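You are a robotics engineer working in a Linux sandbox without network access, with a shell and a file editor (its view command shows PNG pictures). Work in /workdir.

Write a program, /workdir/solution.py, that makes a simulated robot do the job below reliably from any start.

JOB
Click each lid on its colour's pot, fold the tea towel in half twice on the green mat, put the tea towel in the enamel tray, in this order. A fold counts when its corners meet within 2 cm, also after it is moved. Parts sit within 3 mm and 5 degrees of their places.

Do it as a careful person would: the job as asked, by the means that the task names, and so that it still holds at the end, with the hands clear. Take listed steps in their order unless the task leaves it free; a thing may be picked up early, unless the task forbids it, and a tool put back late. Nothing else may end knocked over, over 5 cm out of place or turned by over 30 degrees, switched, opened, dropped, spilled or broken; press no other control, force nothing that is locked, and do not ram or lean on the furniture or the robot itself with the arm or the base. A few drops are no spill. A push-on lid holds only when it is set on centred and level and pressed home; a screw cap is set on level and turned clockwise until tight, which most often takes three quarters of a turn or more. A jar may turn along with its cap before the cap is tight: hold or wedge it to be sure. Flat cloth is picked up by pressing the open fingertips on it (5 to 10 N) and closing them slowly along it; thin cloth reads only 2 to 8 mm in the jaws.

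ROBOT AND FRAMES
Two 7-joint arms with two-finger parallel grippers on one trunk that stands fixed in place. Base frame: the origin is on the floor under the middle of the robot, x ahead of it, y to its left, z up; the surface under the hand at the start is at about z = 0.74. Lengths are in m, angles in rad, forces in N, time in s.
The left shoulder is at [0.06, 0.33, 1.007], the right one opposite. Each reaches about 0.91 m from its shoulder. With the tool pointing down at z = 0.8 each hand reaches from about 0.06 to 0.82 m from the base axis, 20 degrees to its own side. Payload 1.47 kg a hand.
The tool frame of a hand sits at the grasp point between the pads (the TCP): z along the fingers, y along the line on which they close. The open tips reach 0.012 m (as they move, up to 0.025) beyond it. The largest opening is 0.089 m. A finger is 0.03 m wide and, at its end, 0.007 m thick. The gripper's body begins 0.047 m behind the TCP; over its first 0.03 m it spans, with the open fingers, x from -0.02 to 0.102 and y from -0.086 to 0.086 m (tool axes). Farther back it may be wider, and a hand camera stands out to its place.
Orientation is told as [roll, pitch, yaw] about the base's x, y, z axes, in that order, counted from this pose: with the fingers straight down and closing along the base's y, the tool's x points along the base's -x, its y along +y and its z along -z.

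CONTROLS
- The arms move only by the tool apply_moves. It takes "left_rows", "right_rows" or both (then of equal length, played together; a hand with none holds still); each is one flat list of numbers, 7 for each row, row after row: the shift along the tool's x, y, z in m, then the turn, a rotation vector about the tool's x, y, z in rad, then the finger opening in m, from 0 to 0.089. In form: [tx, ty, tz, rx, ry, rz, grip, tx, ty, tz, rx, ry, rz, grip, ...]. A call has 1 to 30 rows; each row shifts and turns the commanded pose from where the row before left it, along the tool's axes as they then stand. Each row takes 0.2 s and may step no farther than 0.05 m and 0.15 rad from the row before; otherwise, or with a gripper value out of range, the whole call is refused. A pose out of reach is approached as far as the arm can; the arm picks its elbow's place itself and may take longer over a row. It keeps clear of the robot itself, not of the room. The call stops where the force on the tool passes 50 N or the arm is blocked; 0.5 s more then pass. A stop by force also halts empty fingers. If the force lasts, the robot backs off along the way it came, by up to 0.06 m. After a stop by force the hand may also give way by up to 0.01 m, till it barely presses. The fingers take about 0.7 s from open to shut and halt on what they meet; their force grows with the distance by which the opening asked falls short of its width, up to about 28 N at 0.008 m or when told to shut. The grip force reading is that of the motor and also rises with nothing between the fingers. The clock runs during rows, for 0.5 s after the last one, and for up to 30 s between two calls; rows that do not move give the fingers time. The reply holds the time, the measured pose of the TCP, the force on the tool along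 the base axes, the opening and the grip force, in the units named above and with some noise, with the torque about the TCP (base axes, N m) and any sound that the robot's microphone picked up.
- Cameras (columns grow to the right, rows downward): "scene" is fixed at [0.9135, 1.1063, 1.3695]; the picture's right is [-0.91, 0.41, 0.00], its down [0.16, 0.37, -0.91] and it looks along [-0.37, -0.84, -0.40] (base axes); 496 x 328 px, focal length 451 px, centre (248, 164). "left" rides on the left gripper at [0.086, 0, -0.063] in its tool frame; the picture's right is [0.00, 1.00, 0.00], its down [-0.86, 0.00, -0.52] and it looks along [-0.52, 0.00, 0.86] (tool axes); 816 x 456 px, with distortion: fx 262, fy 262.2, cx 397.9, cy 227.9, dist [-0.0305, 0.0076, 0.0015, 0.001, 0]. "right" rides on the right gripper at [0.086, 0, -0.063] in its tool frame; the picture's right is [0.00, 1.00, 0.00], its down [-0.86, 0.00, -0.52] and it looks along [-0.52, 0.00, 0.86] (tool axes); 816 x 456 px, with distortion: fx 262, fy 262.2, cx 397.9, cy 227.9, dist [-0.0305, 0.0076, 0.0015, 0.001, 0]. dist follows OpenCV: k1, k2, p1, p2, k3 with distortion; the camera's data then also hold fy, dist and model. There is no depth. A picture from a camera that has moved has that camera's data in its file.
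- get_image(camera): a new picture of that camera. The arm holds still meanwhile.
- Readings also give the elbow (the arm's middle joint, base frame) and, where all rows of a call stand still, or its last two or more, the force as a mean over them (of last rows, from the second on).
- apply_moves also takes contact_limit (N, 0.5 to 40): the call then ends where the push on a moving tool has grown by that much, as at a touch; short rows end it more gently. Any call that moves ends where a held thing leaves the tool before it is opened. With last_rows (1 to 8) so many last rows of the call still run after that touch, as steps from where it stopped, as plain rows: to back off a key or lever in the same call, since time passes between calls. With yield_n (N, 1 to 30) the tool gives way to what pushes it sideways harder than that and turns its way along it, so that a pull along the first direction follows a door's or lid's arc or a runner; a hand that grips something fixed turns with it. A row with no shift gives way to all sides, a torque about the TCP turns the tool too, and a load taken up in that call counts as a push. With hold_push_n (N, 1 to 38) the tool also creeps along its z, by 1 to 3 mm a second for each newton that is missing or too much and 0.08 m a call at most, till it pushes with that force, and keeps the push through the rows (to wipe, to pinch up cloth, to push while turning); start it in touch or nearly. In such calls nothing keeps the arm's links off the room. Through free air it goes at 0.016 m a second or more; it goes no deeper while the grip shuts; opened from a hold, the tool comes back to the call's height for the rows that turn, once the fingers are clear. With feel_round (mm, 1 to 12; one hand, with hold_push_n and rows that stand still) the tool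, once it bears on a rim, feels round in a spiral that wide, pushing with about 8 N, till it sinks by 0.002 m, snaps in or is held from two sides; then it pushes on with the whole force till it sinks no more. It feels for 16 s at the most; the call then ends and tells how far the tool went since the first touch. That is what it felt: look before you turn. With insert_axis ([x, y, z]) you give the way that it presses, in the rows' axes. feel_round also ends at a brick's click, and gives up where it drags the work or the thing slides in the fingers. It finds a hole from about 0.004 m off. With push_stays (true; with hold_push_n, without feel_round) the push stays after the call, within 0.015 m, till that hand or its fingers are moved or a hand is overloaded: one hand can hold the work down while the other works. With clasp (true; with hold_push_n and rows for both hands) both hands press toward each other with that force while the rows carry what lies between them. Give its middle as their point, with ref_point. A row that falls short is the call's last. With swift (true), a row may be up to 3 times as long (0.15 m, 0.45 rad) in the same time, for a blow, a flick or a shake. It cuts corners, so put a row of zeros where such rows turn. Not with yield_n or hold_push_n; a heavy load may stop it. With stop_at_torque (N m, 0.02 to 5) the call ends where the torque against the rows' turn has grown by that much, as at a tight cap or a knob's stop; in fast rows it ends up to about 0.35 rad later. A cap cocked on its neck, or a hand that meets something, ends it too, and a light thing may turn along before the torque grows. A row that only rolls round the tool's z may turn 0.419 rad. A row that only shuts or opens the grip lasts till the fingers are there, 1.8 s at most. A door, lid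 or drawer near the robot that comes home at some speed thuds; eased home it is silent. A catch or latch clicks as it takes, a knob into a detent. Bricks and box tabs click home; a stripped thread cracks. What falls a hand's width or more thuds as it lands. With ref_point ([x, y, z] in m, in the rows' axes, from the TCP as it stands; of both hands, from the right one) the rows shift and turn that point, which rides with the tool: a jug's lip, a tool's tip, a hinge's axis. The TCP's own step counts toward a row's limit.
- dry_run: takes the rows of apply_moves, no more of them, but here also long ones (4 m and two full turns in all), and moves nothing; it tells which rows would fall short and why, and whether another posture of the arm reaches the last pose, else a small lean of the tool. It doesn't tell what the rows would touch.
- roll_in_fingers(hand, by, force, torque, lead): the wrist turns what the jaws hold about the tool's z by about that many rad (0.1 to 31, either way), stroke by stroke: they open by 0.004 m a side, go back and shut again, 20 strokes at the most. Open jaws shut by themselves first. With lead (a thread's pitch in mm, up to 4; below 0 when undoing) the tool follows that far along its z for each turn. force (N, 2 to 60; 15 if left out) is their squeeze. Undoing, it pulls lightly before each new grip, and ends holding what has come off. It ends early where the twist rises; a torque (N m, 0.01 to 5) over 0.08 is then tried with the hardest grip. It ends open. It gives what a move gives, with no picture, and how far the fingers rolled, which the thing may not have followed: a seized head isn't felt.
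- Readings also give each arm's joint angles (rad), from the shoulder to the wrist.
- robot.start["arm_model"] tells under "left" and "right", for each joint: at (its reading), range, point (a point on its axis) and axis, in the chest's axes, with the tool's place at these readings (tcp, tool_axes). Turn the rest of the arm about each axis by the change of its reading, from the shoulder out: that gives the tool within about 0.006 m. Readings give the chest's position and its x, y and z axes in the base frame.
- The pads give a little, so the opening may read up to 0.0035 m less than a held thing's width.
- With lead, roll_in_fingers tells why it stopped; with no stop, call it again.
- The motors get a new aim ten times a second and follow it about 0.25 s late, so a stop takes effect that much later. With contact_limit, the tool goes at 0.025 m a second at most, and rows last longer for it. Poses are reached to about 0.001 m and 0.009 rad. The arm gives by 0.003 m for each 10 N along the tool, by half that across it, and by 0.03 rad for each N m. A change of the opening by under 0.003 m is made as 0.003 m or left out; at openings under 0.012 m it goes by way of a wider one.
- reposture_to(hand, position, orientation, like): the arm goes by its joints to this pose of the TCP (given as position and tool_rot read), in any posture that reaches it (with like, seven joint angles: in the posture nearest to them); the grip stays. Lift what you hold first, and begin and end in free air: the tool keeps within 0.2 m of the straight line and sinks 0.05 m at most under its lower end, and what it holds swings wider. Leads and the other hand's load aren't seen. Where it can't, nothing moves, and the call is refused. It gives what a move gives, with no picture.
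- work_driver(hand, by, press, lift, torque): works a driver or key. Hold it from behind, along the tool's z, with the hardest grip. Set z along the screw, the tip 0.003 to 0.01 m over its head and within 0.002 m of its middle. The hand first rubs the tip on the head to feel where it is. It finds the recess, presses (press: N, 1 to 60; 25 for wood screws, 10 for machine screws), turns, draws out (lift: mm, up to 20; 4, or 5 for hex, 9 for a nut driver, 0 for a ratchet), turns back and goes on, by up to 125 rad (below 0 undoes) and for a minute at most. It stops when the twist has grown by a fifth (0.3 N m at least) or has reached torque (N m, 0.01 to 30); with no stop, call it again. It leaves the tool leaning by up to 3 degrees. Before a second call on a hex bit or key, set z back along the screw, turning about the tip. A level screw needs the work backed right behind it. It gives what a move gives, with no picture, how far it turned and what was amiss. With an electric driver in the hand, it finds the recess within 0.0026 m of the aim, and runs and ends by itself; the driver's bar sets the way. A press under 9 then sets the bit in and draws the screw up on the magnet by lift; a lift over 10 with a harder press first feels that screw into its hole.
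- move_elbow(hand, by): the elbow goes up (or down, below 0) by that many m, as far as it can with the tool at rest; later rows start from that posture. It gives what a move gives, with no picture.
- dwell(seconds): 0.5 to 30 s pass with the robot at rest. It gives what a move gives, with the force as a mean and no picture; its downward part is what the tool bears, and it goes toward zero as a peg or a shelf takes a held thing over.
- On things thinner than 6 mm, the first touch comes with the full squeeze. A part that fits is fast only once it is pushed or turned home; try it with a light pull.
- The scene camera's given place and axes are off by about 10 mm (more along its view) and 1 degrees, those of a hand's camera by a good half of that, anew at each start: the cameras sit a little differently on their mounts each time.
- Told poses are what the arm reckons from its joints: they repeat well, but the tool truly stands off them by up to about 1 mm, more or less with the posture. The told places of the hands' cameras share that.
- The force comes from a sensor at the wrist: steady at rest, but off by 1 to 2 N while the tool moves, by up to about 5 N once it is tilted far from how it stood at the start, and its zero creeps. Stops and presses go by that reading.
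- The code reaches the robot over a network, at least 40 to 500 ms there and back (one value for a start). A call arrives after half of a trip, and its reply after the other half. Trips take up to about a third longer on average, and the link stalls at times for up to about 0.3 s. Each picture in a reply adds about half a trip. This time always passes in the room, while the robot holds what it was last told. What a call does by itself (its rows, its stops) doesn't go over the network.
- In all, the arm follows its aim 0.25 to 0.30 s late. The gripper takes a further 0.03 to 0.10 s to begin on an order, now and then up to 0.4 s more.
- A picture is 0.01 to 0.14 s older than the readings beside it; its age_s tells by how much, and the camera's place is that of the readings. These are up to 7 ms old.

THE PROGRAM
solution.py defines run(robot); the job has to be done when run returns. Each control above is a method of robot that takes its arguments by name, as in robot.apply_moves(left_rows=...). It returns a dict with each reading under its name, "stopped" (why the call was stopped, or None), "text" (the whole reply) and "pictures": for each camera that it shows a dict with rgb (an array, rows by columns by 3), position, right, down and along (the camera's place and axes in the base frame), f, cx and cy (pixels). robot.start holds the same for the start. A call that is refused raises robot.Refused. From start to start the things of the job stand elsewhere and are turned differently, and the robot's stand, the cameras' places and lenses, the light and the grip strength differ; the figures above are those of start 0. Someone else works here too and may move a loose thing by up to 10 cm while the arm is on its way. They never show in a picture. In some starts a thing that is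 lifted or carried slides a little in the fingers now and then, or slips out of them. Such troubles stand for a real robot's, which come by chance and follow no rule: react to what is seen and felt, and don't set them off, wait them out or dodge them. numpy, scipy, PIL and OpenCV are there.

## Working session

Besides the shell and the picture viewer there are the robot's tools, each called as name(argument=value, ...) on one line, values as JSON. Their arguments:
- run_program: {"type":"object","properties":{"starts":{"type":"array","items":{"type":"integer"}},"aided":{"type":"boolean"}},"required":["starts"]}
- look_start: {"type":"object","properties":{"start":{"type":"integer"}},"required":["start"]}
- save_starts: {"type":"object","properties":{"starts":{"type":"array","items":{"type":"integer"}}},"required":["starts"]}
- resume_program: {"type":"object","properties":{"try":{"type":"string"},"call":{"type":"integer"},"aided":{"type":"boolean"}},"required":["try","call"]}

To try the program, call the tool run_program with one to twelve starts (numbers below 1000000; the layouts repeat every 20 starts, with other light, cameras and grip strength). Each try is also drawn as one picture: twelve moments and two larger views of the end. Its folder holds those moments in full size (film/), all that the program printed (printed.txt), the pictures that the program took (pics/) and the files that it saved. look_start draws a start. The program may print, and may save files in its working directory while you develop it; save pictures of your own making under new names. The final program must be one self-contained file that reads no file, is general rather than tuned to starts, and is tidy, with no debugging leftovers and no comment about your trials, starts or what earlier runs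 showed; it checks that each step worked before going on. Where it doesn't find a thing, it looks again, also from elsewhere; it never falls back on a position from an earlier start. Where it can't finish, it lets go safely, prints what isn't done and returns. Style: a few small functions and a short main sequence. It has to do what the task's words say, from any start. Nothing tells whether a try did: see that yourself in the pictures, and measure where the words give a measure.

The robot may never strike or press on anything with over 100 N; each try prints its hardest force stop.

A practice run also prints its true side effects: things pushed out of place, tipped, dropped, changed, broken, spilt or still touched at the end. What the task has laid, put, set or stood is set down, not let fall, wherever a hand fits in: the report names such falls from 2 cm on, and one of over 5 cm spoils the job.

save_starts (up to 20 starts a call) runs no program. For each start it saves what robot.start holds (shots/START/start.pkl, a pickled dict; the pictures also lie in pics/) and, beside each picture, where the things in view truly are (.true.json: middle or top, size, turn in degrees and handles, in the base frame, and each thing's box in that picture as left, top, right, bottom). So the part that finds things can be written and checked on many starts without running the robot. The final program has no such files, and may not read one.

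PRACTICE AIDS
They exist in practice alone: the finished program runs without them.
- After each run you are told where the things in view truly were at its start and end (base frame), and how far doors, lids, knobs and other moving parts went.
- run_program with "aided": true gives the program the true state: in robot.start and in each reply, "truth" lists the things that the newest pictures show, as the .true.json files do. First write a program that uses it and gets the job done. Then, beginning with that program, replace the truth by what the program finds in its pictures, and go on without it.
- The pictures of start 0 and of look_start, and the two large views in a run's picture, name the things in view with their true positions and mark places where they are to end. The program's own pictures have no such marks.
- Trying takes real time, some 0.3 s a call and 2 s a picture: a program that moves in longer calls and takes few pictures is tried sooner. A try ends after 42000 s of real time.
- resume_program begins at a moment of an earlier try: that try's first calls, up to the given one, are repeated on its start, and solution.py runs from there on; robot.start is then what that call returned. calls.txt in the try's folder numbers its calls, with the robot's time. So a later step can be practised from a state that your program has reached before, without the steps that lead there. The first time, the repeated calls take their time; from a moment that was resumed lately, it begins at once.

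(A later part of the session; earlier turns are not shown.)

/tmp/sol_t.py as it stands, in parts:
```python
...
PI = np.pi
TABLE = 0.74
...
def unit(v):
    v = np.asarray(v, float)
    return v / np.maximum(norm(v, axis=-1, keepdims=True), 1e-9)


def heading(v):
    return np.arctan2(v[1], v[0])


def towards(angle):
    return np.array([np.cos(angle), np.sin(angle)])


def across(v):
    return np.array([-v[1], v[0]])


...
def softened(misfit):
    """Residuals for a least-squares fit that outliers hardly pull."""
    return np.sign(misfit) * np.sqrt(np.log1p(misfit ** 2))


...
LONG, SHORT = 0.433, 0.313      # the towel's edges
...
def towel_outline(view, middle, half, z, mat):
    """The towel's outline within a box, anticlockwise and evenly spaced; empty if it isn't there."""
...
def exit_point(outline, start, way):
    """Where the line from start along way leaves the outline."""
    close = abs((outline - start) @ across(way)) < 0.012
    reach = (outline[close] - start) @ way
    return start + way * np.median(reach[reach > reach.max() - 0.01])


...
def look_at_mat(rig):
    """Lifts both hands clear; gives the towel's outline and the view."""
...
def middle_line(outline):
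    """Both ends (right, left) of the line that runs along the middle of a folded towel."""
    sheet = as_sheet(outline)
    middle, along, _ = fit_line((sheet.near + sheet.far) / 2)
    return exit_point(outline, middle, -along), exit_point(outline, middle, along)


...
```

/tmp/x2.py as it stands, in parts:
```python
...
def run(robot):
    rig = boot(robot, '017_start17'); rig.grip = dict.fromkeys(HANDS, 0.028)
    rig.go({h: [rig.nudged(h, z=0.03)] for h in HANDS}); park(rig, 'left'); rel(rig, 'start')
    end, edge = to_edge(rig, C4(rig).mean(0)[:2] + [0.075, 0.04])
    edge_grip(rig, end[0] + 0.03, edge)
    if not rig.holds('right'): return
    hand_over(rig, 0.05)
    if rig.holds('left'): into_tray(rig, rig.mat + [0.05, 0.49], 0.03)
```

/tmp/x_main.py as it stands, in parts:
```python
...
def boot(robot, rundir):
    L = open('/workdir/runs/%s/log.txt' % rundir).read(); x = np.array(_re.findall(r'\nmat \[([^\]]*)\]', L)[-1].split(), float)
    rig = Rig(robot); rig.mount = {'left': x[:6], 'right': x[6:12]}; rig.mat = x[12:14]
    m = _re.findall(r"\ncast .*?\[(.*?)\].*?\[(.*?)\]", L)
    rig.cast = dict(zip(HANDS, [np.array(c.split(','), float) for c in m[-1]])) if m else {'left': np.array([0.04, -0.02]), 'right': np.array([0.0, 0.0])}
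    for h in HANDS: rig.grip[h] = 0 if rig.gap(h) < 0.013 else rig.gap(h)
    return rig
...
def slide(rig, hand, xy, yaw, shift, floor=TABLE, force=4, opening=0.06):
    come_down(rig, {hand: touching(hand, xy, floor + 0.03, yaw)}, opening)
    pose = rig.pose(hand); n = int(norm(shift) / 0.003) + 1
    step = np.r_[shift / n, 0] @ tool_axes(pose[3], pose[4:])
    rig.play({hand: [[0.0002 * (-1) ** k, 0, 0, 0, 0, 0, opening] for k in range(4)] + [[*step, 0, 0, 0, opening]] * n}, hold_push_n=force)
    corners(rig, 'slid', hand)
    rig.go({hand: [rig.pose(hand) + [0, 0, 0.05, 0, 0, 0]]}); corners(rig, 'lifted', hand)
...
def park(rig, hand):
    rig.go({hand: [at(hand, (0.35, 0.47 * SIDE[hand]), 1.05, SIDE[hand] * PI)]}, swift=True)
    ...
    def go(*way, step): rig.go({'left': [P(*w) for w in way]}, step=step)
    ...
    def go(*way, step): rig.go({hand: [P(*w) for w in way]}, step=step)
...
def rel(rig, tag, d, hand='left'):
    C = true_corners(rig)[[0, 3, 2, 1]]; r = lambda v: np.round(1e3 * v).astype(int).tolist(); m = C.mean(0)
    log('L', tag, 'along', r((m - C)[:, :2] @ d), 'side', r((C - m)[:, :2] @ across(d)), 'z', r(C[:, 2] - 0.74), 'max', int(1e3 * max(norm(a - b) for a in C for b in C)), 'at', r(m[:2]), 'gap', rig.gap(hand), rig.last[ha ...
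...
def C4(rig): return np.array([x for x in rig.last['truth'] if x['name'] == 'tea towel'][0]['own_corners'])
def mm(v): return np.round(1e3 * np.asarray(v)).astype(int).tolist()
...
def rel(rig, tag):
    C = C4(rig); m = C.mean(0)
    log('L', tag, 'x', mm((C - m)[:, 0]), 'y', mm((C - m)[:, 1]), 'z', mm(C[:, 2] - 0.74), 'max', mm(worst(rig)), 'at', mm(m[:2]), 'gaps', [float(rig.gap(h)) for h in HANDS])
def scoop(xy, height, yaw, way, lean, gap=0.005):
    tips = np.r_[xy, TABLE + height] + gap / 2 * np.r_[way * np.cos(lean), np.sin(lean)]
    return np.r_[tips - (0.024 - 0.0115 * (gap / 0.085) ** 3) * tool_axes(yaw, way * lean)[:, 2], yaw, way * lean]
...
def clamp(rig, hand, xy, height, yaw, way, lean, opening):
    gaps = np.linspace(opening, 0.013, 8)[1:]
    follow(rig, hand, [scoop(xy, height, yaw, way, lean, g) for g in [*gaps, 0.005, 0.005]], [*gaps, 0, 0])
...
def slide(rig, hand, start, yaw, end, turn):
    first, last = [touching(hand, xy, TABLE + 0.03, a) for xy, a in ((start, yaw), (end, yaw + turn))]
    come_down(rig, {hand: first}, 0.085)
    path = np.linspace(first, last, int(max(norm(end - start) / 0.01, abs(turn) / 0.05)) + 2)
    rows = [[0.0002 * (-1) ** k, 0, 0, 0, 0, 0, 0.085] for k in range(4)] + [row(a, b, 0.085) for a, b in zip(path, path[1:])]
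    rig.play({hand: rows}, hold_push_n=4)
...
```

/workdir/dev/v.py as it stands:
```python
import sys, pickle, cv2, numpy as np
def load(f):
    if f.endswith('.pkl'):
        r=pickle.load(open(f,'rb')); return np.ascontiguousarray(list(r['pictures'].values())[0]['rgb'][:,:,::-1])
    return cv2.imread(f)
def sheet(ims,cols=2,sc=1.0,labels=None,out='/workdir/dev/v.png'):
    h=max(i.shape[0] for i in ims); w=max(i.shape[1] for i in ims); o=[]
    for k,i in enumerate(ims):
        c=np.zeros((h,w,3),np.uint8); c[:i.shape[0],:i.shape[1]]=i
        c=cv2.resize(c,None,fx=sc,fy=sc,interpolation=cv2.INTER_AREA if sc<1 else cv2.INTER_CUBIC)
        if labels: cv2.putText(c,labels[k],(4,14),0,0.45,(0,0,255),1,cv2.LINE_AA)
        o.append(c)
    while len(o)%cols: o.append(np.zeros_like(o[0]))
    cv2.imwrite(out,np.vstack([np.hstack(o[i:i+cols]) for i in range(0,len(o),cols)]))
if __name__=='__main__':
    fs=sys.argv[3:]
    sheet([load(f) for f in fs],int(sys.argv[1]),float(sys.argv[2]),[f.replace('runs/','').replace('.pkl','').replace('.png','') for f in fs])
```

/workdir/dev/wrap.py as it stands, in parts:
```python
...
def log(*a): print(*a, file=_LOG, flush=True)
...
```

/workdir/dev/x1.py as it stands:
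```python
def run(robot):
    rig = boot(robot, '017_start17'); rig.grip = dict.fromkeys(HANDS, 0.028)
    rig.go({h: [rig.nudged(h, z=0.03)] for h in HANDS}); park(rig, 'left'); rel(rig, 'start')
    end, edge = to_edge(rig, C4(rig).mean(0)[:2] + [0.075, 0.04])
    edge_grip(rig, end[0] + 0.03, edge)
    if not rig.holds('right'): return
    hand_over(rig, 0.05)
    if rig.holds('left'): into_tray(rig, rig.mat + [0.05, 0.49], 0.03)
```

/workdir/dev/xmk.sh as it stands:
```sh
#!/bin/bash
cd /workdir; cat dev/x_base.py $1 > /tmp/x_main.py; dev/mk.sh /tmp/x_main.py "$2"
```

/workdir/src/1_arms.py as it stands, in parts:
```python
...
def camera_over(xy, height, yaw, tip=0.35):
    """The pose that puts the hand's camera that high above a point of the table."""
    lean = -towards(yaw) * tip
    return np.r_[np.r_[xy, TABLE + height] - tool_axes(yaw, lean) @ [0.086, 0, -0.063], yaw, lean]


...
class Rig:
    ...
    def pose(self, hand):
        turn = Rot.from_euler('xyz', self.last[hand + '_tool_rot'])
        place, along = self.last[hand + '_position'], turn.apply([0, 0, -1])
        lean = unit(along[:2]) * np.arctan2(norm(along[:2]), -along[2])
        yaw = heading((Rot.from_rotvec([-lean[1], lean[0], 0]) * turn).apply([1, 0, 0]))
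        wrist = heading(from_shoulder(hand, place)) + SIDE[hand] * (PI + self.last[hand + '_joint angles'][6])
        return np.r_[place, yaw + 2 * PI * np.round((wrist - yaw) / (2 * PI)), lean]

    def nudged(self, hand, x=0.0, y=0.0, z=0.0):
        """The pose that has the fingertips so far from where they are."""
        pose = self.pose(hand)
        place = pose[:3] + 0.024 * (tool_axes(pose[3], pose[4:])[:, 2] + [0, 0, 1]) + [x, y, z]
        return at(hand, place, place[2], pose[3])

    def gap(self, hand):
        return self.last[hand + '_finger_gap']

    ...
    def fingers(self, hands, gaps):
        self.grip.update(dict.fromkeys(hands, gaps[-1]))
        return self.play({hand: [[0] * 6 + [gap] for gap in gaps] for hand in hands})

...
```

```bash
cd /workdir; sed 's/    end, edge = to_edge(rig, C4(rig).mean(0)\[:2\] + \[0.075, 0.04\])/    end, edge = np.array([0.38,-0.596]), -0.57; slide(rig, "right", np.array([0.46,-0.08]), -PI\/2, np.array([0.38,-0.51]), 0.0)/' dev/x1.py > /tmp/x1f.py; cat dev/e_base.py /tmp/x1f.py > /tmp/x2.py; dev/xmk.sh /tmp/x2.py ""; cd /tmp; GAP=0.005 python3 /workdir/dev/fake.py /workdir/runs/066_start17/shot001_left.pkl; cd /workdir; cat dev/e_base.py dev/x1.py > /tmp/x2.py; dev/xmk.sh /tmp/x2.py ""; tail -20 /tmp/fake/log.txt | cut -c1-200
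```

```text
fake run ended
  #29 t=30.6 real 0 r [0.35, -0.47, 1.05] [0.0, 0.0, 3.14] F[0.0, 0.0, 0.0] gap 0.0300 0.0   D[18, 6, 18, 16, 17, 11] Z[2, 4, 4, 1]
L given x [-10, 6, 8, -4] y [8, -3, 3, -9] z [2, 4, 4, 1] max 19 at [386, -165] gaps [0.005, 0.03]
  #30 shot010_left [[0.377, -0.157, 0.742], [0.392, -0.168, 0.744], [0.394, -0.162, 0.744], [0.383, -0.174, 0.741]] open 0.26 d [18, 6, 18, 16, 17, 11]
  #31 t=32.4 real 0 l [0.5325, -0.05, 1.034] [0.0, -0.0, -1.57] F[0.0, 0.0, 0.0] gap 0.0050 0.0   D[18, 6, 18, 16, 17, 11] Z[2, 4, 4, 1]
L left hang x [-10, 6, 8, -4] y [8, -3, 3, -9] z [2, 4, 4, 1] max 19 at [386, -165] gaps [0.005, 0.03]
  #32 shot011_left [[0.377, -0.157, 0.742], [0.392, -0.168, 0.744], [0.394, -0.162, 0.744], [0.383, -0.174, 0.741]] open 0.26 d [18, 6, 18, 16, 17, 11]
  #33 t=34.8 real 0 l [0.5282, 0.1608, 1.032] [0.0, 0.0, 3.14] F[0.0, 0.0, 0.0] gap 0.0050 0.0   D[18, 6, 18, 16, 17, 11] Z[2, 4, 4, 1]
L over x [-10, 6, 8, -4] y [8, -3, 3, -9] z [2, 4, 4, 1] max 19 at [386, -165] gaps [0.005, 0.03]
  #34 shot012_left [[0.377, -0.157, 0.742], [0.392, -0.168, 0.744], [0.394, -0.162, 0.744], [0.383, -0.174, 0.741]] open 0.26 d [18, 6, 18, 16, 17, 11]
  #35 t=37.0 real 0 l [0.5282, 0.3392, 0.8164] [0.35, 0.0, 3.14] F[0.0, 0.0, 0.0] gap 0.0050 0.0   D[18, 6, 18, 16, 17, 11] Z[2, 4, 4, 1]
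L in x [-10, 6, 8, -4] y [8, -3, 3, -9] z [2, 4, 4, 1] max 19 at [386, -165] gaps [0.005, 0.03]
  #36 shot013_left [[0.377, -0.157, 0.742], [0.392, -0.168, 0.744], [0.394, -0.162, 0.744], [0.383, -0.174, 0.741]] open 0.26 d [18, 6, 18, 16, 17, 11]
  #37 t=37.8 real 0 l [0.5282, 0.3642, 0.7884] [0.35, 0.0, 3.14] F[0.0, 0.0, 0.0] gap 0.0050 0.0   D[18, 6, 18, 16, 17, 11] Z[2, 4, 4, 1]
L down x [-10, 6, 8, -4] y [8, -3, 3, -9] z [2, 4, 4, 1] max 19 at [386, -165] gaps [0.005, 0.03]
  #38 shot014_left [[0.377, -0.157, 0.742], [0.392, -0.168, 0.744], [0.394, -0.162, 0.744], [0.383, -0.174, 0.741]] open 0.26 d [18, 6, 18, 16, 17, 11]
  #39 t=38.0 real 0 l [0.5282, 0.3642, 0.7884] [0.35, 0.0, 3.14] F[0.0, 0.0, 0.0] gap 0.0200 0.0   D[18, 6, 18, 16, 17, 11] Z[2, 4, 4, 1]
  #40 t=39.4 real 0 l [0.5282, 0.3883, 0.8369] [0.0, 0.0, 3.14] F[0.0, 0.0, 0.0] gap 0.0200 0.0   D[18, 6, 18, 16, 17, 11] Z[2, 4, 4, 1]
L OFF x [-10, 6, 8, -4] y [8, -3, 3, -9] z [2, 4, 4, 1] max 19 at [386, -165] gaps [0.02, 0.03]
  #41 t=40.0 real 0 l [0.4682, 0.3033, 0.8959] [0.0, 0.45, 3.14] F[0.0, 0.0, 0.0] gap 0.0200 0.0   D[18, 6, 18, 16, 17, 11] Z[2, 4, 4, 1]
  #42 shot015_left [[0.377, -0.157, 0.742], [0.392, -0.168, 0.744], [0.394, -0.162, 0.744], [0.383, -0.174, 0.741]] open 0.26 d [18, 6, 18, 16, 17, 11]
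```

resume_program(try="066_start17", call=93, aided=true)

```text
start 17: the program ran to its end; ended at 332 s after 57 calls; force stops 0; side effects: none; picture: runs/068_start17/film.png
truly, at the start (base frame, m): pot lid middle [0.257, 0.208, 0.757], turned -90.0 degrees; pot lid middle [0.261, 0.44, 0.754], turned -105.0 degrees; pot lid middle [0.247, 0.117, 0.757], turned 129.0 degrees; pot lid middle [0.257, 0.27, 0.757], turned -90.0 degrees; pot lid middle [0.257, 0.332, 0.757], turned -90.0 degrees; tea towel middle [0.331, -0.399, 0.759], its own corners [[0.323, -0.362, 0.741], [0.451, -0.472, 0.743], [0.372, -0.424, 0.793], [0.21, -0.346, 0.741]], 25% lying open; green mat top [0.45, -0.22, 0.74], turned 90.0 degrees; enamel tray top [0.5, 0.27, 0.753], turned -90.0 degrees; drying rack middle [0.53, 0.615, 0.754], turned -90.0 degrees; enamel tray middle [0.5, 0.27, 0.761], turned -90.0 degrees
truly, at the end (base frame, m): pot lid middle [0.257, 0.208, 0.757], turned -90.0 degrees; pot lid middle [0.261, 0.44, 0.754], turned -105.0 degrees; pot lid middle [0.247, 0.117, 0.757], turned 129.0 degrees; pot lid middle [0.257, 0.27, 0.757], turned -90.0 degrees; pot lid middle [0.257, 0.332, 0.757], turned -90.0 degrees; tea towel middle [0.478, -0.071, 0.749], its own corners [[0.415, -0.1, 0.741], [0.38, -0.005, 0.748], [0.379, -0.023, 0.741], [0.42, -0.073, 0.741]], 24% lying open; green mat top [0.45, -0.22, 0.74], turned 90.0 degrees; enamel tray top [0.5, 0.27, 0.753], turned -90.0 degrees; enamel tray middle [0.5, 0.27, 0.761], turned -90.0 degrees; finger paint board middle [0.425, 0.27, 0.744], turned -90.0 degrees; finger paint set middle [0.335, 0.27, 0.769], turned -90.0 degrees
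```

```bash
cd /workdir; cut -c1-260 runs/068_start17/log.txt | grep -v shot
```

```text
  #1 t=222.1 real 1 l [0.3, -0.0299, 0.9343] [0.0, 0.0, -0.0] F[-0.1, -0.1, 0.2] gap 0.0281 0.0 r [0.6199, -0.0286, 0.9336] [0.0, -0.0, -3.14] F[0.0, 0.0, -0.2] gap 0.0276 0.0   D[18, 6, 18, 16, 17, 11] Z[2, 4, 4, 1]
  #2 t=224.9 real 2 l [0.3501, 0.471, 1.0509] [0.0, 0.0, -3.14] F[0.0, -0.2, 0.1] gap 0.0281 0.0   D[18, 6, 18, 16, 17, 11] Z[2, 4, 4, 1]
L start x [-10, 6, 8, -4] y [8, -3, 3, -9] z [2, 4, 4, 1] max 19 at [386, -165] gaps [0.0281, 0.0276]
  #3 t=227.2 real 2 r [0.462, -0.1846, 0.8911] [0.0, 0.35, -1.58] F[-0.4, -0.7, 0.1] gap 0.0844 0.1   D[18, 6, 18, 16, 17, 11] Z[2, 4, 4, 1]
L look x [-10, 6, 8, -4] y [8, -3, 3, -9] z [2, 4, 4, 1] max 19 at [386, -165] gaps [0.0281, 0.0844]
L end [463, -169] turn 0.0 edge -0.5667
  #5 t=229.6 real 1 r [0.4617, -0.0844, 0.8299] [-0.0, -0.0, -1.57] F[0.2, -0.3, 0.0] gap 0.0844 0.0   D[18, 6, 18, 16, 17, 11] Z[2, 4, 4, 1]
  #6 t=231.8 real 2 r [0.4629, -0.0846, 0.7708] [0.0, -0.0, -1.57] F[0.2, 0.0, -0.4] gap 0.0844 0.0   D[18, 6, 18, 16, 17, 11] Z[2, 4, 4, 1]
  #7 t=238.8 real 25 r [0.4147, -0.334, 0.7576] [0.0, 0.0, -1.57] F[1.1, 1.1, 3.7] gap 0.0852 1.2 {'hold_push_n': 4}  D[17, 6, 18, 16, 17, 11] Z[2, 4, 4, 1]
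  #8 t=243.4 real 20 r [0.3808, -0.5067, 0.7579] [0.0, 0.0, -1.57] F[0.6, 1.6, 3.7] gap 0.0852 1.2 {'hold_push_n': 4}  D[17, 6, 19, 17, 18, 12] Z[1, 4, 4, 1]
  #9 t=245.8 real 6 r [0.3811, -0.6106, 0.8895] [-0.0, 0.35, -1.57] F[-0.2, -0.2, 0.3] gap 0.0844 0.1   D[17, 6, 19, 16, 18, 11] Z[1, 4, 4, 1]
L look x [-10, 6, 8, -3] y [7, -2, 3, -8] z [1, 4, 4, 1] max 19 at [311, -564] gaps [0.0281, 0.0844]
L end [302, -488] turn 1.545 edge -0.5727
  #11 t=249.3 real 2 r [0.3856, -0.4884, 0.831] [-0.0, 0.0, -3.12] F[0.2, -0.1, 0.0] gap 0.0844 0.1   D[17, 6, 19, 16, 18, 11] Z[1, 4, 4, 1]
  #12 t=251.1 real 1 r [0.3863, -0.4865, 0.7689] [0.0, -0.0, -3.12] F[0.3, 0.0, -0.2] gap 0.0844 0.0   D[17, 6, 19, 16, 18, 11] Z[1, 4, 4, 1]
  #13 t=258.0 real 27 r [0.3824, -0.5099, 0.7584] [0.0, 0.0, -1.82] F[0.2, 0.0, 4.4] gap 0.0852 1.5 {'hold_push_n': 4}  D[16, 4, 21, 18, 20, 15] Z[-12, 0, 0, -12]
  #14 t=260.1 real 8 r [0.3817, -0.5144, 0.7585] [0.0, 0.0, -1.57] F[0.4, -0.4, 3.9] gap 0.0852 1.5 {'hold_push_n': 4}  D[18, 4, 25, 18, 25, 14] Z[-21, 0, 1, -11]
  #15 t=262.0 real 6 r [0.3789, -0.6171, 0.8901] [-0.01, 0.34, -1.57] F[0.0, -0.1, 0.2] gap 0.0844 0.1   D[19, 4, 24, 18, 24, 14] Z[-22, -1, 0, -12]
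L look x [-9, 3, -1, 7] y [-3, 3, 5, -6] z [-22, -1, 0, -12] max 25 at [443, -595] gaps [0.0281, 0.0844]
L end [460, -519] turn -1.463 edge -0.5727
  #17 t=265.2 real 2 r [0.3755, -0.5089, 0.8299] [0.0, -0.0, -0.1] F[0.1, 0.1, -0.1] gap 0.0844 0.1   D[19, 4, 24, 18, 24, 14] Z[-22, -1, 0, -12]
  #18 t=266.6 real 1 r [0.3747, -0.5102, 0.7703] [0.0, 0.0, -0.11] F[0.4, 0.3, 0.3] gap 0.0844 0.1   D[19, 4, 24, 18, 24, 14] Z[-22, -1, 0, -12]
  #19 t=273.5 real 32 r [0.3799, -0.5145, 0.7574] [-0.0, -0.0, -1.38] F[0.5, -0.7, 3.8] gap 0.0848 1.7 {'hold_push_n': 4}  D[17, 3, 20, 19, 19, 19] Z[-19, -11, -11, -29]
  #20 t=275.3 real 10 r [0.3804, -0.5149, 0.7575] [-0.0, -0.0, -1.57] F[0.2, -0.7, 3.0] gap 0.0848 0.8 {'hold_push_n': 4}  D[16, 3, 17, 17, 17, 16] Z[-8, -6, -6, -18]
  #21 t=277.0 real 6 r [0.3794, -0.617, 0.8901] [0.0, 0.35, -1.57] F[0.0, -0.3, 0.4] gap 0.0844 0.0   D[17, 3, 17, 18, 17, 16] Z[-10, -8, -7, -21]
L look x [-11, 6, 6, -2] y [4, -1, 2, -6] z [-10, -8, -7, -21] max 18 at [319, -600] gaps [0.0281, 0.0844]
L end [394, -593] turn -0.193 edge -0.5727
  #23 t=279.1 real 1 r [0.3769, -0.5101, 0.8295] [0.0, -0.0, -1.38] F[0.2, -0.3, 0.2] gap 0.0844 0.1   D[17, 3, 17, 18, 17, 16] Z[-10, -8, -7, -21]
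  #24 t=280.6 real 1 r [0.3785, -0.5085, 0.7707] [-0.0, 0.0, -1.38] F[0.3, -0.1, 0.1] gap 0.0844 0.0   D[17, 3, 17, 18, 17, 16] Z[-10, -8, -7, -21]
  #25 t=283.1 real 5 r [0.3808, -0.5132, 0.7582] [-0.0, 0.0, -1.57] F[0.4, -0.4, 0.6] gap 0.0848 0.4 {'hold_push_n': 4}  D[16, 3, 17, 17, 17, 15] Z[-10, -8, -7, -20]
  #26 t=285.2 real 6 r [0.4245, -0.6026, 0.8483] [-0.75, -0.0, -3.14] F[0.4, -0.4, 0.6] gap 0.0804 0.1   D[15, 3, 16, 18, 17, 16] Z[-11, -9, -8, -22]
  #27 t=287.5 real 2 r [0.4236, -0.5607, 0.7492] [-0.75, 0.0, 3.14] F[-0.5, -0.5, 0.8] gap 0.0804 0.0   D[15, 3, 16, 18, 17, 16] Z[-11, -9, -8, -22]
L under x [-10, 6, 7, -3] y [4, -1, 2, -5] z [-11, -9, -8, -22] max 19 at [317, -600] gaps [0.0281, 0.0804]
  #29 t=289.7 real 3 r [0.4246, -0.5576, 0.782] [-0.75, 0.0, -3.14] F[-0.2, -0.5, 0.4] gap 0.0804 0.0   D[17, 4, 18, 17, 17, 15] Z[-5, 0, -1, -10]
L up x [-11, 6, 6, -2] y [6, 0, 4, -8] z [-5, 0, -1, -10] max 19 at [318, -604] gaps [0.0281, 0.0804]
  #31 t=293.1 real 12 r [0.425, -0.5909, 0.7678] [-0.76, -0.0, -3.14] F[-0.1, 1.0, 4.9] gap 0.0043 27.5   D[17, 3, 21, 15, 18, 15] Z[0, 5, 5, -3]
L CLAMPED x [-12, 8, 6, -2] y [6, 0, 3, -8] z [0, 5, 5, -3] max 21 at [320, -608] gaps [0.0281, 0.0043]
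  #33 t=296.6 real 16 r [0.4242, -0.4185, 1.0112] [0.01, 0.0, 3.14] F[0.3, -0.3, -1.1] gap 0.0043 28.2   D[12, 7, 57, 49, 55, 51] Z[200, 233, 234, 212]
L hang x [23, -24, -20, 22] y [2, -1, -7, 6] z [200, 233, 234, 212] max 58 at [409, -471] gaps [0.0281, 0.0043]
  #35 t=300.8 real 18 r [0.6195, -0.1005, 1.0035] [-0.1, 0.0, 1.57] F[0.4, 0.2, -0.7] gap 0.0043 27.8   D[9, 7, 48, 34, 42, 39] Z[192, 221, 219, 201]
L hang2 x [-2, 4, -1, -1] y [-19, 19, 14, -15] z [192, 221, 219, 201] max 48 at [568, -87] gaps [0.0281, 0.0043]
  #36 t=304.9 real 21 r [0.3888, -0.0987, 0.8053] [-0.6, 0.0, 1.58] F[-0.2, -0.3, -1.1] gap 0.0043 28.0   D[29, 4, 82, 59, 82, 58] Z[1, 5, 1, 1]
L laid x [16, -16, -18, 19] y [-45, 31, 30, -16] z [1, 5, 1, 1] max 83 at [403, -56] gaps [0.0281, 0.0043]
  #38 t=308.9 real 18 l [0.3797, 0.0493, 0.7898] [0.61, 0.0, -1.57] F[-0.2, 0.0, 0.5] gap 0.0701 0.1   D[29, 4, 82, 59, 82, 58] Z[1, 5, 1, 1]
L dry 0.05 left hand would fall short: row 1, 2, 3, 4 (row 1: the arm would meet the other arm; short by 0.045 m and 0.0 rad; no clear posture reaches the last pose from here; it does with the tool turned by [-0
L dry 0.06 left hand would fall short: row 1, 2, 3, 4 (row 1: the arm would meet the other arm; short by 0.035 m and 0.0 rad; no clear posture reaches the last pose from here; it does with the tool turned by [0.
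L dry 0.07 left hand would fall short: row 1, 2, 4 (row 1: the arm would meet the other arm; short by 0.025 m and 0.0 rad; no clear posture reaches the last pose from here; it does with the tool turned by [0.0, 
L dry 0.08 left hand would fall short: row 1, 4 (row 1: the arm would meet the other arm; short by 0.016 m and 0.0 rad; no clear posture reaches the last pose from here; it does with the tool turned by [0.0, 0.2
L dry 0.09 left hand would fall short: row 1 (row 1: the arm would meet the other arm; short by 0.005 m and 0.0 rad; another posture of the arm reaches the last pose)
L dry 0.1 every row is in reach
  #40 t=314.1 real 9 l [0.4237, 0.0027, 0.7854] [0.61, -0.02, -1.59] F[-3.3, 5.6, -0.3] gap 0.0701 0.0   D[28, 5, 76, 54, 76, 54] Z[1, 6, 1, 1]
L left under x [15, -16, -18, 18] y [-42, 28, 27, -14] z [1, 6, 1, 1] max 77 at [404, -59] gaps [0.0701, 0.0043]
  #42 t=316.3 real 10 l [0.421, 0.0041, 0.8164] [0.6, 0.0, -1.56] F[0.3, 9.6, -5.0] gap 0.0701 0.1   D[28, 6, 73, 51, 73, 51] Z[1, 8, 2, 1]
L left up x [15, -15, -17, 18] y [-40, 27, 26, -12] z [1, 8, 2, 1] max 74 at [403, -61] gaps [0.0701, 0.0043]
  #44 t=319.9 real 15 l [0.3932, 0.0012, 0.8109] [0.58, -0.02, -1.55] F[6.9, 13.5, 3.2] gap 0.0000 22.1   D[27, 6, 76, 53, 72, 55] Z[1, 6, 1, 1]
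L BOTH x [15, -17, -18, 19] y [-40, 29, 25, -13] z [1, 6, 1, 1] max 76 at [401, -62] gaps [0.0, 0.0043]
  #46 t=321.9 real 7 r [0.386, -0.106, 0.8059] [-0.62, -0.02, 1.6] F[-7.0, -13.3, -4.0] gap 0.0304 0.0   D[27, 17, 91, 55, 74, 69] Z[1, 6, 1, 1]
  #47 t=324.8 real 8 r [0.3515, -0.1115, 0.8517] [-0.58, 0.01, 1.56] F[-0.2, -0.2, -1.2] gap 0.0304 0.1   D[27, 19, 101, 64, 85, 79] Z[1, 8, 1, 1]
  #48 t=327.3 real 2 r [0.3474, -0.4701, 1.0496] [-0.0, 0.0, 3.13] F[0.2, 0.4, -0.1] gap 0.0304 0.1   D[27, 19, 101, 64, 85, 79] Z[1, 8, 1, 1]
L given x [17, -18, -19, 22] y [-50, 45, 27, -23] z [1, 8, 1, 1] max 101 at [398, -50] gaps [0.0, 0.0304]
  #50 t=330.9 real 2 l [0.5323, 0.0, 1.0334] [0.0, -0.0, -1.57] F[-0.3, -0.1, 0.4] gap 0.0000 22.2   D[27, 19, 101, 64, 85, 79] Z[1, 8, 1, 1]
L left hang x [17, -18, -19, 22] y [-50, 45, 27, -23] z [1, 8, 1, 1] max 101 at [398, -50] gaps [0.0, 0.0304]
```

```bash
cd /workdir; python3 dev/v.py 4 0.6 runs/068_start17/shot0*.pkl; ls runs/068_start17/shot*
```

```text
runs/068_start17/shot001_right.pkl
runs/068_start17/shot002_right.pkl
runs/068_start17/shot003_right.pkl
runs/068_start17/shot004_right.pkl
runs/068_start17/shot005_right.pkl
runs/068_start17/shot006_right.pkl
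runs/068_start17/shot007_right.pkl
runs/068_start17/shot008_right.pkl
runs/068_start17/shot009_right.pkl
runs/068_start17/shot010_left.pkl
runs/068_start17/shot011_left.pkl
runs/068_start17/shot012_left.pkl
runs/068_start17/shot013_left.pkl
runs/068_start17/shot014_left.pkl
runs/068_start17/shot015_left.pkl
```

View /workdir/dev/v.png

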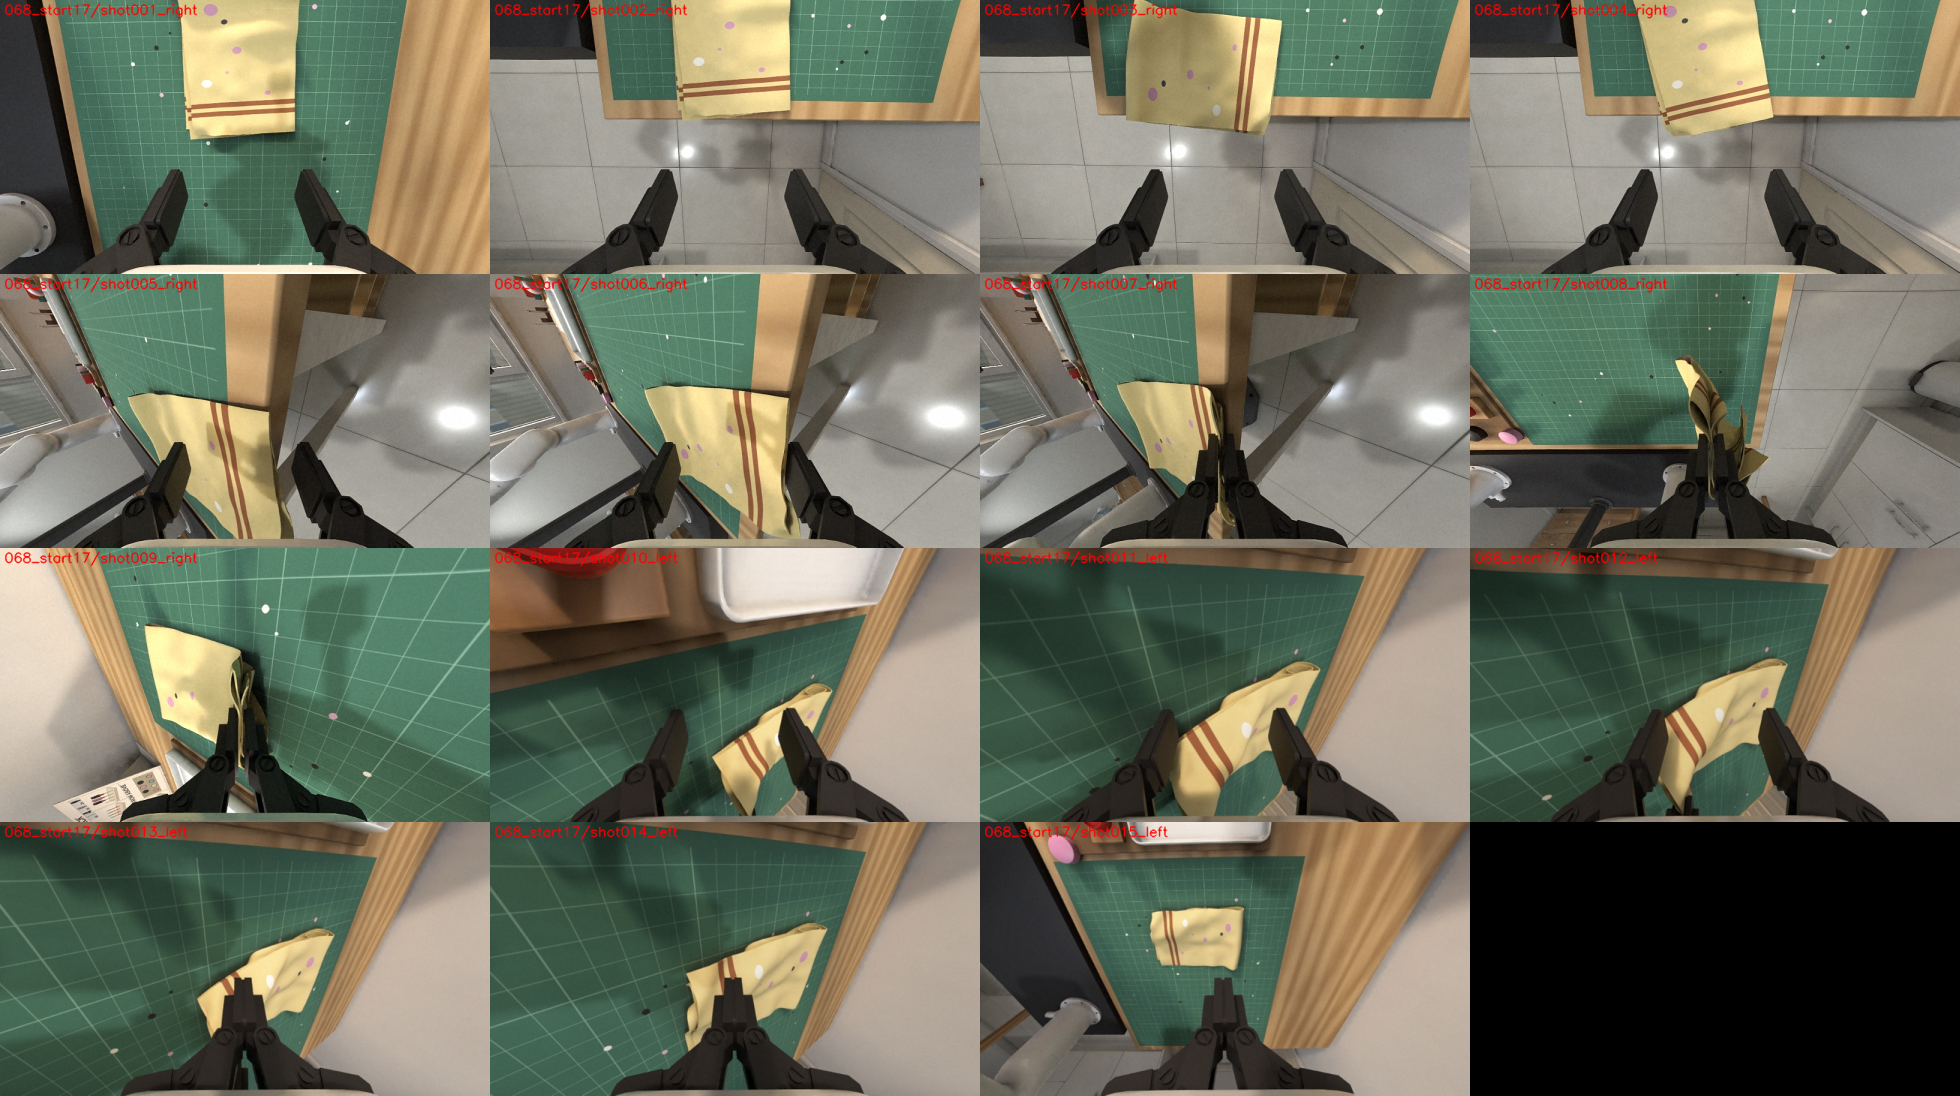

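```bash
cd /workdir; sed -n 68,76p runs/066_start17/calls.txt | cut -c1-200; cat > dev/x3_base.py <<'E'
def end_of(rig, near, inward, hand='right', yaw=-PI):
    """Looks at one end of the folded towel; gives its middle, the way inward from it, its width and the view."""
    rig.go({hand: [rig.nudged(hand, z=max(0, 0.82 - rig.pose(hand)[2])), camera_over(near + 0.02 * inward, 0.25, yaw)]}, swift=True, grip=0.085)
    view = rig.view(hand)
    outline = towel_outline(view, near + 0.05 * inward, np.array([0.2, 0.2]), TABLE + 0.003, rig.mat)
    s = outline @ inward
    outline = outline[s < s.min() + 0.13]
    def misfit(x):
        local = (outline - x[:2]) @ np.c_[towards(x[2]), across(towards(x[2]))]
        return softened(np.maximum(-local[:, 0], abs(local[:, 1]) - x[3]) / 0.002)
    x = least_squares(misfit, np.r_[exit_point(outline, outline.mean(0), -inward), heading(inward), SHORT / 4], x_scale=0.003).x
    return x[:2], towards(x[2]), 2 * x[3], view
def strip_to_edge(rig, end, along):
    edge = rig.mat[1] - 0.35
    for k in range(4):
        aim = np.array([max(rig.mat[0] - 0.14, 0.42), edge - OVER]); turn = PI / 2 - heading(along)
        if abs(end[1] - aim[1]) < 0.004 and abs(turn) < 0.06: break
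        slide(rig, 'right', end + 0.085 * along, heading(along) - PI, aim + 0.085 * Y, turn)
        end, along, width, view = end_of(rig, aim, Y); edge = table_edge(view, rig.mat)
        log('L end', mm(end), 'turn', round(PI / 2 - heading(along), 3), 'width', mm(width), 'edge', round(edge, 4), mm(C4(rig)))
    return end, along, edge
def page_turn(rig, off, back=0.028, high=0.13, lean=0.7):
    outline, _ = look_at_mat(rig); park(rig, 'left')
    right, left = middle_line(outline)
    end, along, edge = strip_to_edge(rig, right, unit(left - right))
    far_end, inward, width, _ = end_of(rig, end + LONG * along, -along); log('L B', mm(far_end), heading(inward), mm(width))
    x = end[0] + off
    P = lambda s, h, g=0.07, l=0.75: scoop([x, edge + s], h, -PI, Y, l, g)
    rig.go({'right': [P(-0.05, 0.07)]}, swift=True, grip=0.07)
    rig.go({'right': [P(-0.04, -0.024), P(-0.006, -0.024)]}, step=0.03); rig.view('right')
    rig.go({'right': [P(-0.005, 0.003)]}, step=0.012)
    clamp(rig, 'right', [x, edge - 0.004], 0.005, -PI, Y, 0.75, 0.07); log('L CLAMPED', mm(C4(rig)), rig.gap('right')); rig.view('right')
    depth = edge - 0.004 - end[1]
    start, goal = np.array([x, edge - 0.004]), far_end + (depth + back - 0.022) * inward + off * across(inward)
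    def Q(u, h, l, g=0.003): return scoop(start + u * (goal - start), h, -PI + np.clip(u, 0, 1) * (heading(inward) + PI / 2), towards(PI / 2 + np.clip(u, 0, 1) * (heading(inward) + PI / 2)), l, g)
    for u, h, l in ((0.04, 0.05, 0.7), (0.25, high, 0.3), (0.5, high + 0.02, -0.1), (0.75, high - 0.02, -0.5), (0.93, 0.06, -lean)):
        rig.go({'right': [Q(u, h, l)]}, step=0.03); log('L turn', u, mm(C4(rig))); rig.view('right')
    rig.go({'right': [Q(1, 0.016, -lean)]}, step=0.015); rel(rig, 'placed'); rig.view('right')
    rig.fingers(['right'], [0.014]); rel(rig, 'opened')
    rig.go({'right': [Q(1.08, 0.02, -lean), Q(1.15, 0.06, -lean)]}, step=0.012); rel(rig, 'FOLDED'); rig.view('right')
    rig.go({'right': [camera_over(far_end + 0.07 * inward, 0.25, -PI)]}, swift=True, grip=0.085); rig.view('right')
    return far_end, inward
OVER = 0.026
E
cat > dev/x3.py <<'E'
def run(robot):
    rig = boot(robot, '017_start17'); log('L start', mm(C4(rig)))
    page_turn(rig, -0.015)
E
cat > /tmp/fk.py <<'E'
_e = end_of
def end_of(rig, near, inward, **kw):
    r = _e(rig, np.array([0.45, -0.38]), Y); print(r[:3]); return near, inward, 0.157, r[3]
table_edge = lambda v, m: -0.57
E
ls runs/066_start17/*.pkl | head -3; ls runs/067_start121/*.pkl | wc -l; grep -n "STRIP" -B3 runs/067_start121/log.txt | cut -c1-150
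```

```text
68 168.9 s apply_moves
69 170.6 s apply_moves
70 172.2 s apply_moves
71 175.3 s apply_moves
72 179.4 s apply_moves
73 181.6 s apply_moves
74 186.0 s apply_moves
75 187.2 s apply_moves
76 189.4 s apply_moves
runs/066_start17/shot001_left.pkl
runs/066_start17/shot002_left.pkl
runs/066_start17/shot003_left.pkl
73
140-< fold_first True
141-  #86 t=197.4 real 2 l [0.4997, 0.2792, 1.0209] [-0.0, 0.0, 3.14] F[-0.1, 0.0, 0.0] gap 0.0888 0.1 r [0.4884, -0.2214, 1.1497] [0.0, 0.35, 3.14] F
142-  #87 shot015_right [[0.378, 0.02, 0.741], [0.378, -0.417, 0.745], [0.373, -0.418, 0.747], [0.378, 0.015, 0.755]] open 0.52 d [14, 5, 437, 433, 43
143:L STRIP 0.4405 [159, 160, 160, 160, 160, 160, 160, 160, 160, 160, 160, 160, 162, 160, 161, 164, 164, 162, 162, 160, 158]
```

```bash
cd /workdir; cat dev/e_base.py dev/x3_base.py dev/x3.py /tmp/fk.py > /tmp/x2.py; dev/xmk.sh /tmp/x2.py ""; cd /tmp; GAP=0.002 python3 /workdir/dev/fake.py /workdir/runs/067_start121/shot015_right.pkl; cd /workdir; cat dev/e_base.py dev/x3_base.py dev/x3.py > /tmp/x2.py; dev/xmk.sh /tmp/x2.py ""; grep -v shot /tmp/fake/log.txt | cut -c1-130
```

```text
(array([ 0.45678369, -0.41491201]), array([-0.00751911,  0.99997173]), np.float64(0.15939226694235872))
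(array([ 0.45678369, -0.41491201]), array([-0.00751911,  0.99997173]), np.float64(0.15939226694235872))
fake run ended
L start [[378, 20, 741], [378, -417, 745], [373, -418, 747], [378, 15, 755]]
  #1 t=4.0 real 0 l [0.3482, 0.2833, 1.02] [0.0, 0.0, -3.14] F[0.0, 0.0, 0.0] gap 0.0890 0.0 r [0.4008, -0.2167, 1.1513] [0.0, 0.3
  #3 t=4.4 real 0 l [0.35, 0.47, 1.05] [0.0, 0.0, -3.14] F[0.0, 0.0, 0.0] gap 0.0890 0.0   D[14, 5, 437, 433, 438, 432] Z[1, 5, 7,
  #4 t=5.4 real 0 r [0.4563, -0.3297, 0.83] [0.0, 0.0, -1.57] F[0.0, 0.0, 0.0] gap 0.0850 0.0   D[14, 5, 437, 433, 438, 432] Z[1, 
  #5 t=6.0 real 0 r [0.4563, -0.3297, 0.77] [0.0, 0.0, -1.57] F[0.0, 0.0, 0.0] gap 0.0850 0.0   D[14, 5, 437, 433, 438, 432] Z[1, 
  #6 t=10.6 real 0 r [0.42, -0.5077, 0.77] [0.0, 0.0, -1.57] F[0.0, 0.0, 0.0] gap 0.0850 0.0 {'hold_push_n': 4}  D[14, 5, 437, 433
  #7 t=11.8 real 0 r [0.3908, -0.36, 0.9013] [0.0, 0.35, -3.14] F[0.0, 0.0, 0.0] gap 0.0850 0.0   D[14, 5, 437, 433, 438, 432] Z[1
L end [420, -593] turn 0.0 width 157 edge -0.57 [[378, 20, 741], [378, -417, 745], [373, -418, 747], [378, 15, 755]]
  #9 t=12.2 real 0 r [0.3908, -0.36, 0.9013] [0.0, 0.35, -3.14] F[0.0, 0.0, 0.0] gap 0.0850 0.0   D[14, 5, 437, 433, 438, 432] Z[1
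L B [420, -160] -1.5707963267948966 157
  #11 t=12.8 real 0 r [0.405, -0.6064, 0.8467] [-0.75, 0.0, 3.14] F[0.0, 0.0, 0.0] gap 0.0700 0.0   D[14, 5, 437, 433, 438, 432] Z
  #12 t=14.0 real 0 r [0.405, -0.5624, 0.7527] [-0.75, 0.0, 3.14] F[0.0, 0.0, 0.0] gap 0.0700 0.0   D[14, 5, 437, 433, 438, 432] Z
  #14 t=14.6 real 0 r [0.405, -0.5614, 0.7797] [-0.75, 0.0, 3.14] F[0.0, 0.0, 0.0] gap 0.0700 0.0   D[14, 5, 437, 433, 438, 432] Z
  #15 t=16.4 real 0 r [0.405, -0.5885, 0.7643] [-0.75, 0.0, 3.14] F[0.0, 0.0, 0.0] gap 0.0020 0.0   D[14, 5, 437, 433, 438, 432] Z
L CLAMPED [[378, 20, 741], [378, -417, 745], [373, -418, 747], [378, 15, 755]] 0.002
  #17 t=16.8 real 0 r [0.405, -0.5727, 0.8093] [-0.7, 0.0, 3.14] F[0.0, 0.0, 0.0] gap 0.0020 0.0   D[14, 5, 437, 433, 438, 432] Z[
L turn 0.04 [[378, 20, 741], [378, -417, 745], [373, -418, 747], [378, 15, 755]]
  #19 t=17.8 real 0 r [0.405, -0.4823, 0.8934] [-0.3, 0.0, 3.14] F[0.0, 0.0, 0.0] gap 0.0020 0.0   D[14, 5, 437, 433, 438, 432] Z[
L turn 0.25 [[378, 20, 741], [378, -417, 745], [373, -418, 747], [378, 15, 755]]
  #21 t=18.6 real 0 r [0.405, -0.3753, 0.9137] [0.1, 0.0, 3.14] F[0.0, 0.0, 0.0] gap 0.0020 0.0   D[14, 5, 437, 433, 438, 432] Z[1
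L turn 0.5 [[378, 20, 741], [378, -417, 745], [373, -418, 747], [378, 15, 755]]
  #23 t=19.4 real 0 r [0.405, -0.269, 0.8703] [0.5, 0.0, 3.14] F[0.0, 0.0, 0.0] gap 0.0020 0.0   D[14, 5, 437, 433, 438, 432] Z[1,
L turn 0.75 [[378, 20, 741], [378, -417, 745], [373, -418, 747], [378, 15, 755]]
  #25 t=20.2 real 0 r [0.405, -0.1951, 0.8174] [0.7, 0.0, 3.14] F[0.0, 0.0, 0.0] gap 0.0020 0.0   D[14, 5, 437, 433, 438, 432] Z[1
L turn 0.93 [[378, 20, 741], [378, -417, 745], [373, -418, 747], [378, 15, 755]]
  #27 t=21.0 real 0 r [0.405, -0.1678, 0.7734] [0.7, 0.0, 3.14] F[0.0, 0.0, 0.0] gap 0.0020 0.0   D[14, 5, 437, 433, 438, 432] Z[1
L placed x [1, 1, -4, 1] y [220, -217, -218, 215] z [1, 5, 7, 15] max 438 at [377, -200] gaps [0.089, 0.002]
  #29 t=21.2 real 0 r [0.405, -0.1678, 0.7734] [0.7, 0.0, 3.14] F[0.0, 0.0, 0.0] gap 0.0140 0.0   D[14, 5, 437, 433, 438, 432] Z[1
L opened x [1, 1, -4, 1] y [220, -217, -218, 215] z [1, 5, 7, 15] max 438 at [377, -200] gaps [0.089, 0.014]
  #30 t=22.8 real 0 r [0.405, -0.1094, 0.8174] [0.7, 0.0, 3.14] F[0.0, 0.0, 0.0] gap 0.0140 0.0   D[14, 5, 437, 433, 438, 432] Z[1
L FOLDED x [1, 1, -4, 1] y [220, -217, -218, 215] z [1, 5, 7, 15] max 438 at [377, -200] gaps [0.089, 0.014]
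  #32 t=23.4 real 0 r [0.3608, -0.2297, 0.9013] [0.0, 0.35, 3.14] F[0.0, 0.0, 0.0] gap 0.0850 0.0   D[14, 5, 437, 433, 438, 432] Z
```

resume_program(try="068_start17", call=71, aided=true)

```text
start 17: the program ran to its end; ended at 258 s after 48 calls; force stops 0; side effects: none; picture: runs/069_start17/film.png
truly, at the start (base frame, m): pot lid middle [0.257, 0.208, 0.757], turned -90.0 degrees; pot lid middle [0.261, 0.44, 0.754], turned -105.0 degrees; pot lid middle [0.247, 0.117, 0.757], turned 129.0 degrees; pot lid middle [0.257, 0.27, 0.757], turned -90.0 degrees; pot lid middle [0.257, 0.332, 0.757], turned -90.0 degrees; tea towel middle [0.331, -0.399, 0.759], its own corners [[0.323, -0.362, 0.741], [0.451, -0.472, 0.743], [0.372, -0.424, 0.793], [0.21, -0.346, 0.741]], 25% lying open; green mat top [0.45, -0.22, 0.74], turned 90.0 degrees; enamel tray top [0.5, 0.27, 0.753], turned -90.0 degrees; drying rack middle [0.53, 0.615, 0.754], turned -90.0 degrees; enamel tray middle [0.5, 0.27, 0.761], turned -90.0 degrees
truly, at the end (base frame, m): pot lid middle [0.257, 0.208, 0.757], turned -90.0 degrees; pot lid middle [0.261, 0.44, 0.754], turned -105.0 degrees; pot lid middle [0.247, 0.117, 0.757], turned 129.0 degrees; pot lid middle [0.257, 0.27, 0.757], turned -90.0 degrees; pot lid middle [0.257, 0.332, 0.757], turned -90.0 degrees; tea towel middle [0.424, -0.351, 0.742], its own corners [[0.345, -0.131, 0.743], [0.35, -0.567, 0.741], [0.356, -0.572, 0.741], [0.35, -0.135, 0.741]], 52% lying open; green mat top [0.45, -0.22, 0.74], turned 90.0 degrees; enamel tray top [0.5, 0.27, 0.753], turned -90.0 degrees; finger paint set middle [0.335, 0.27, 0.769], turned -90.0 degrees; finger paint board middle [0.425,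 0.27, 0.744], turned -90.0 degrees; drying rack middle [0.53, 0.615, 0.754], turned -90.0 degrees; enamel tray middle [0.5, 0.27, 0.761], turned -90.0 degrees
```

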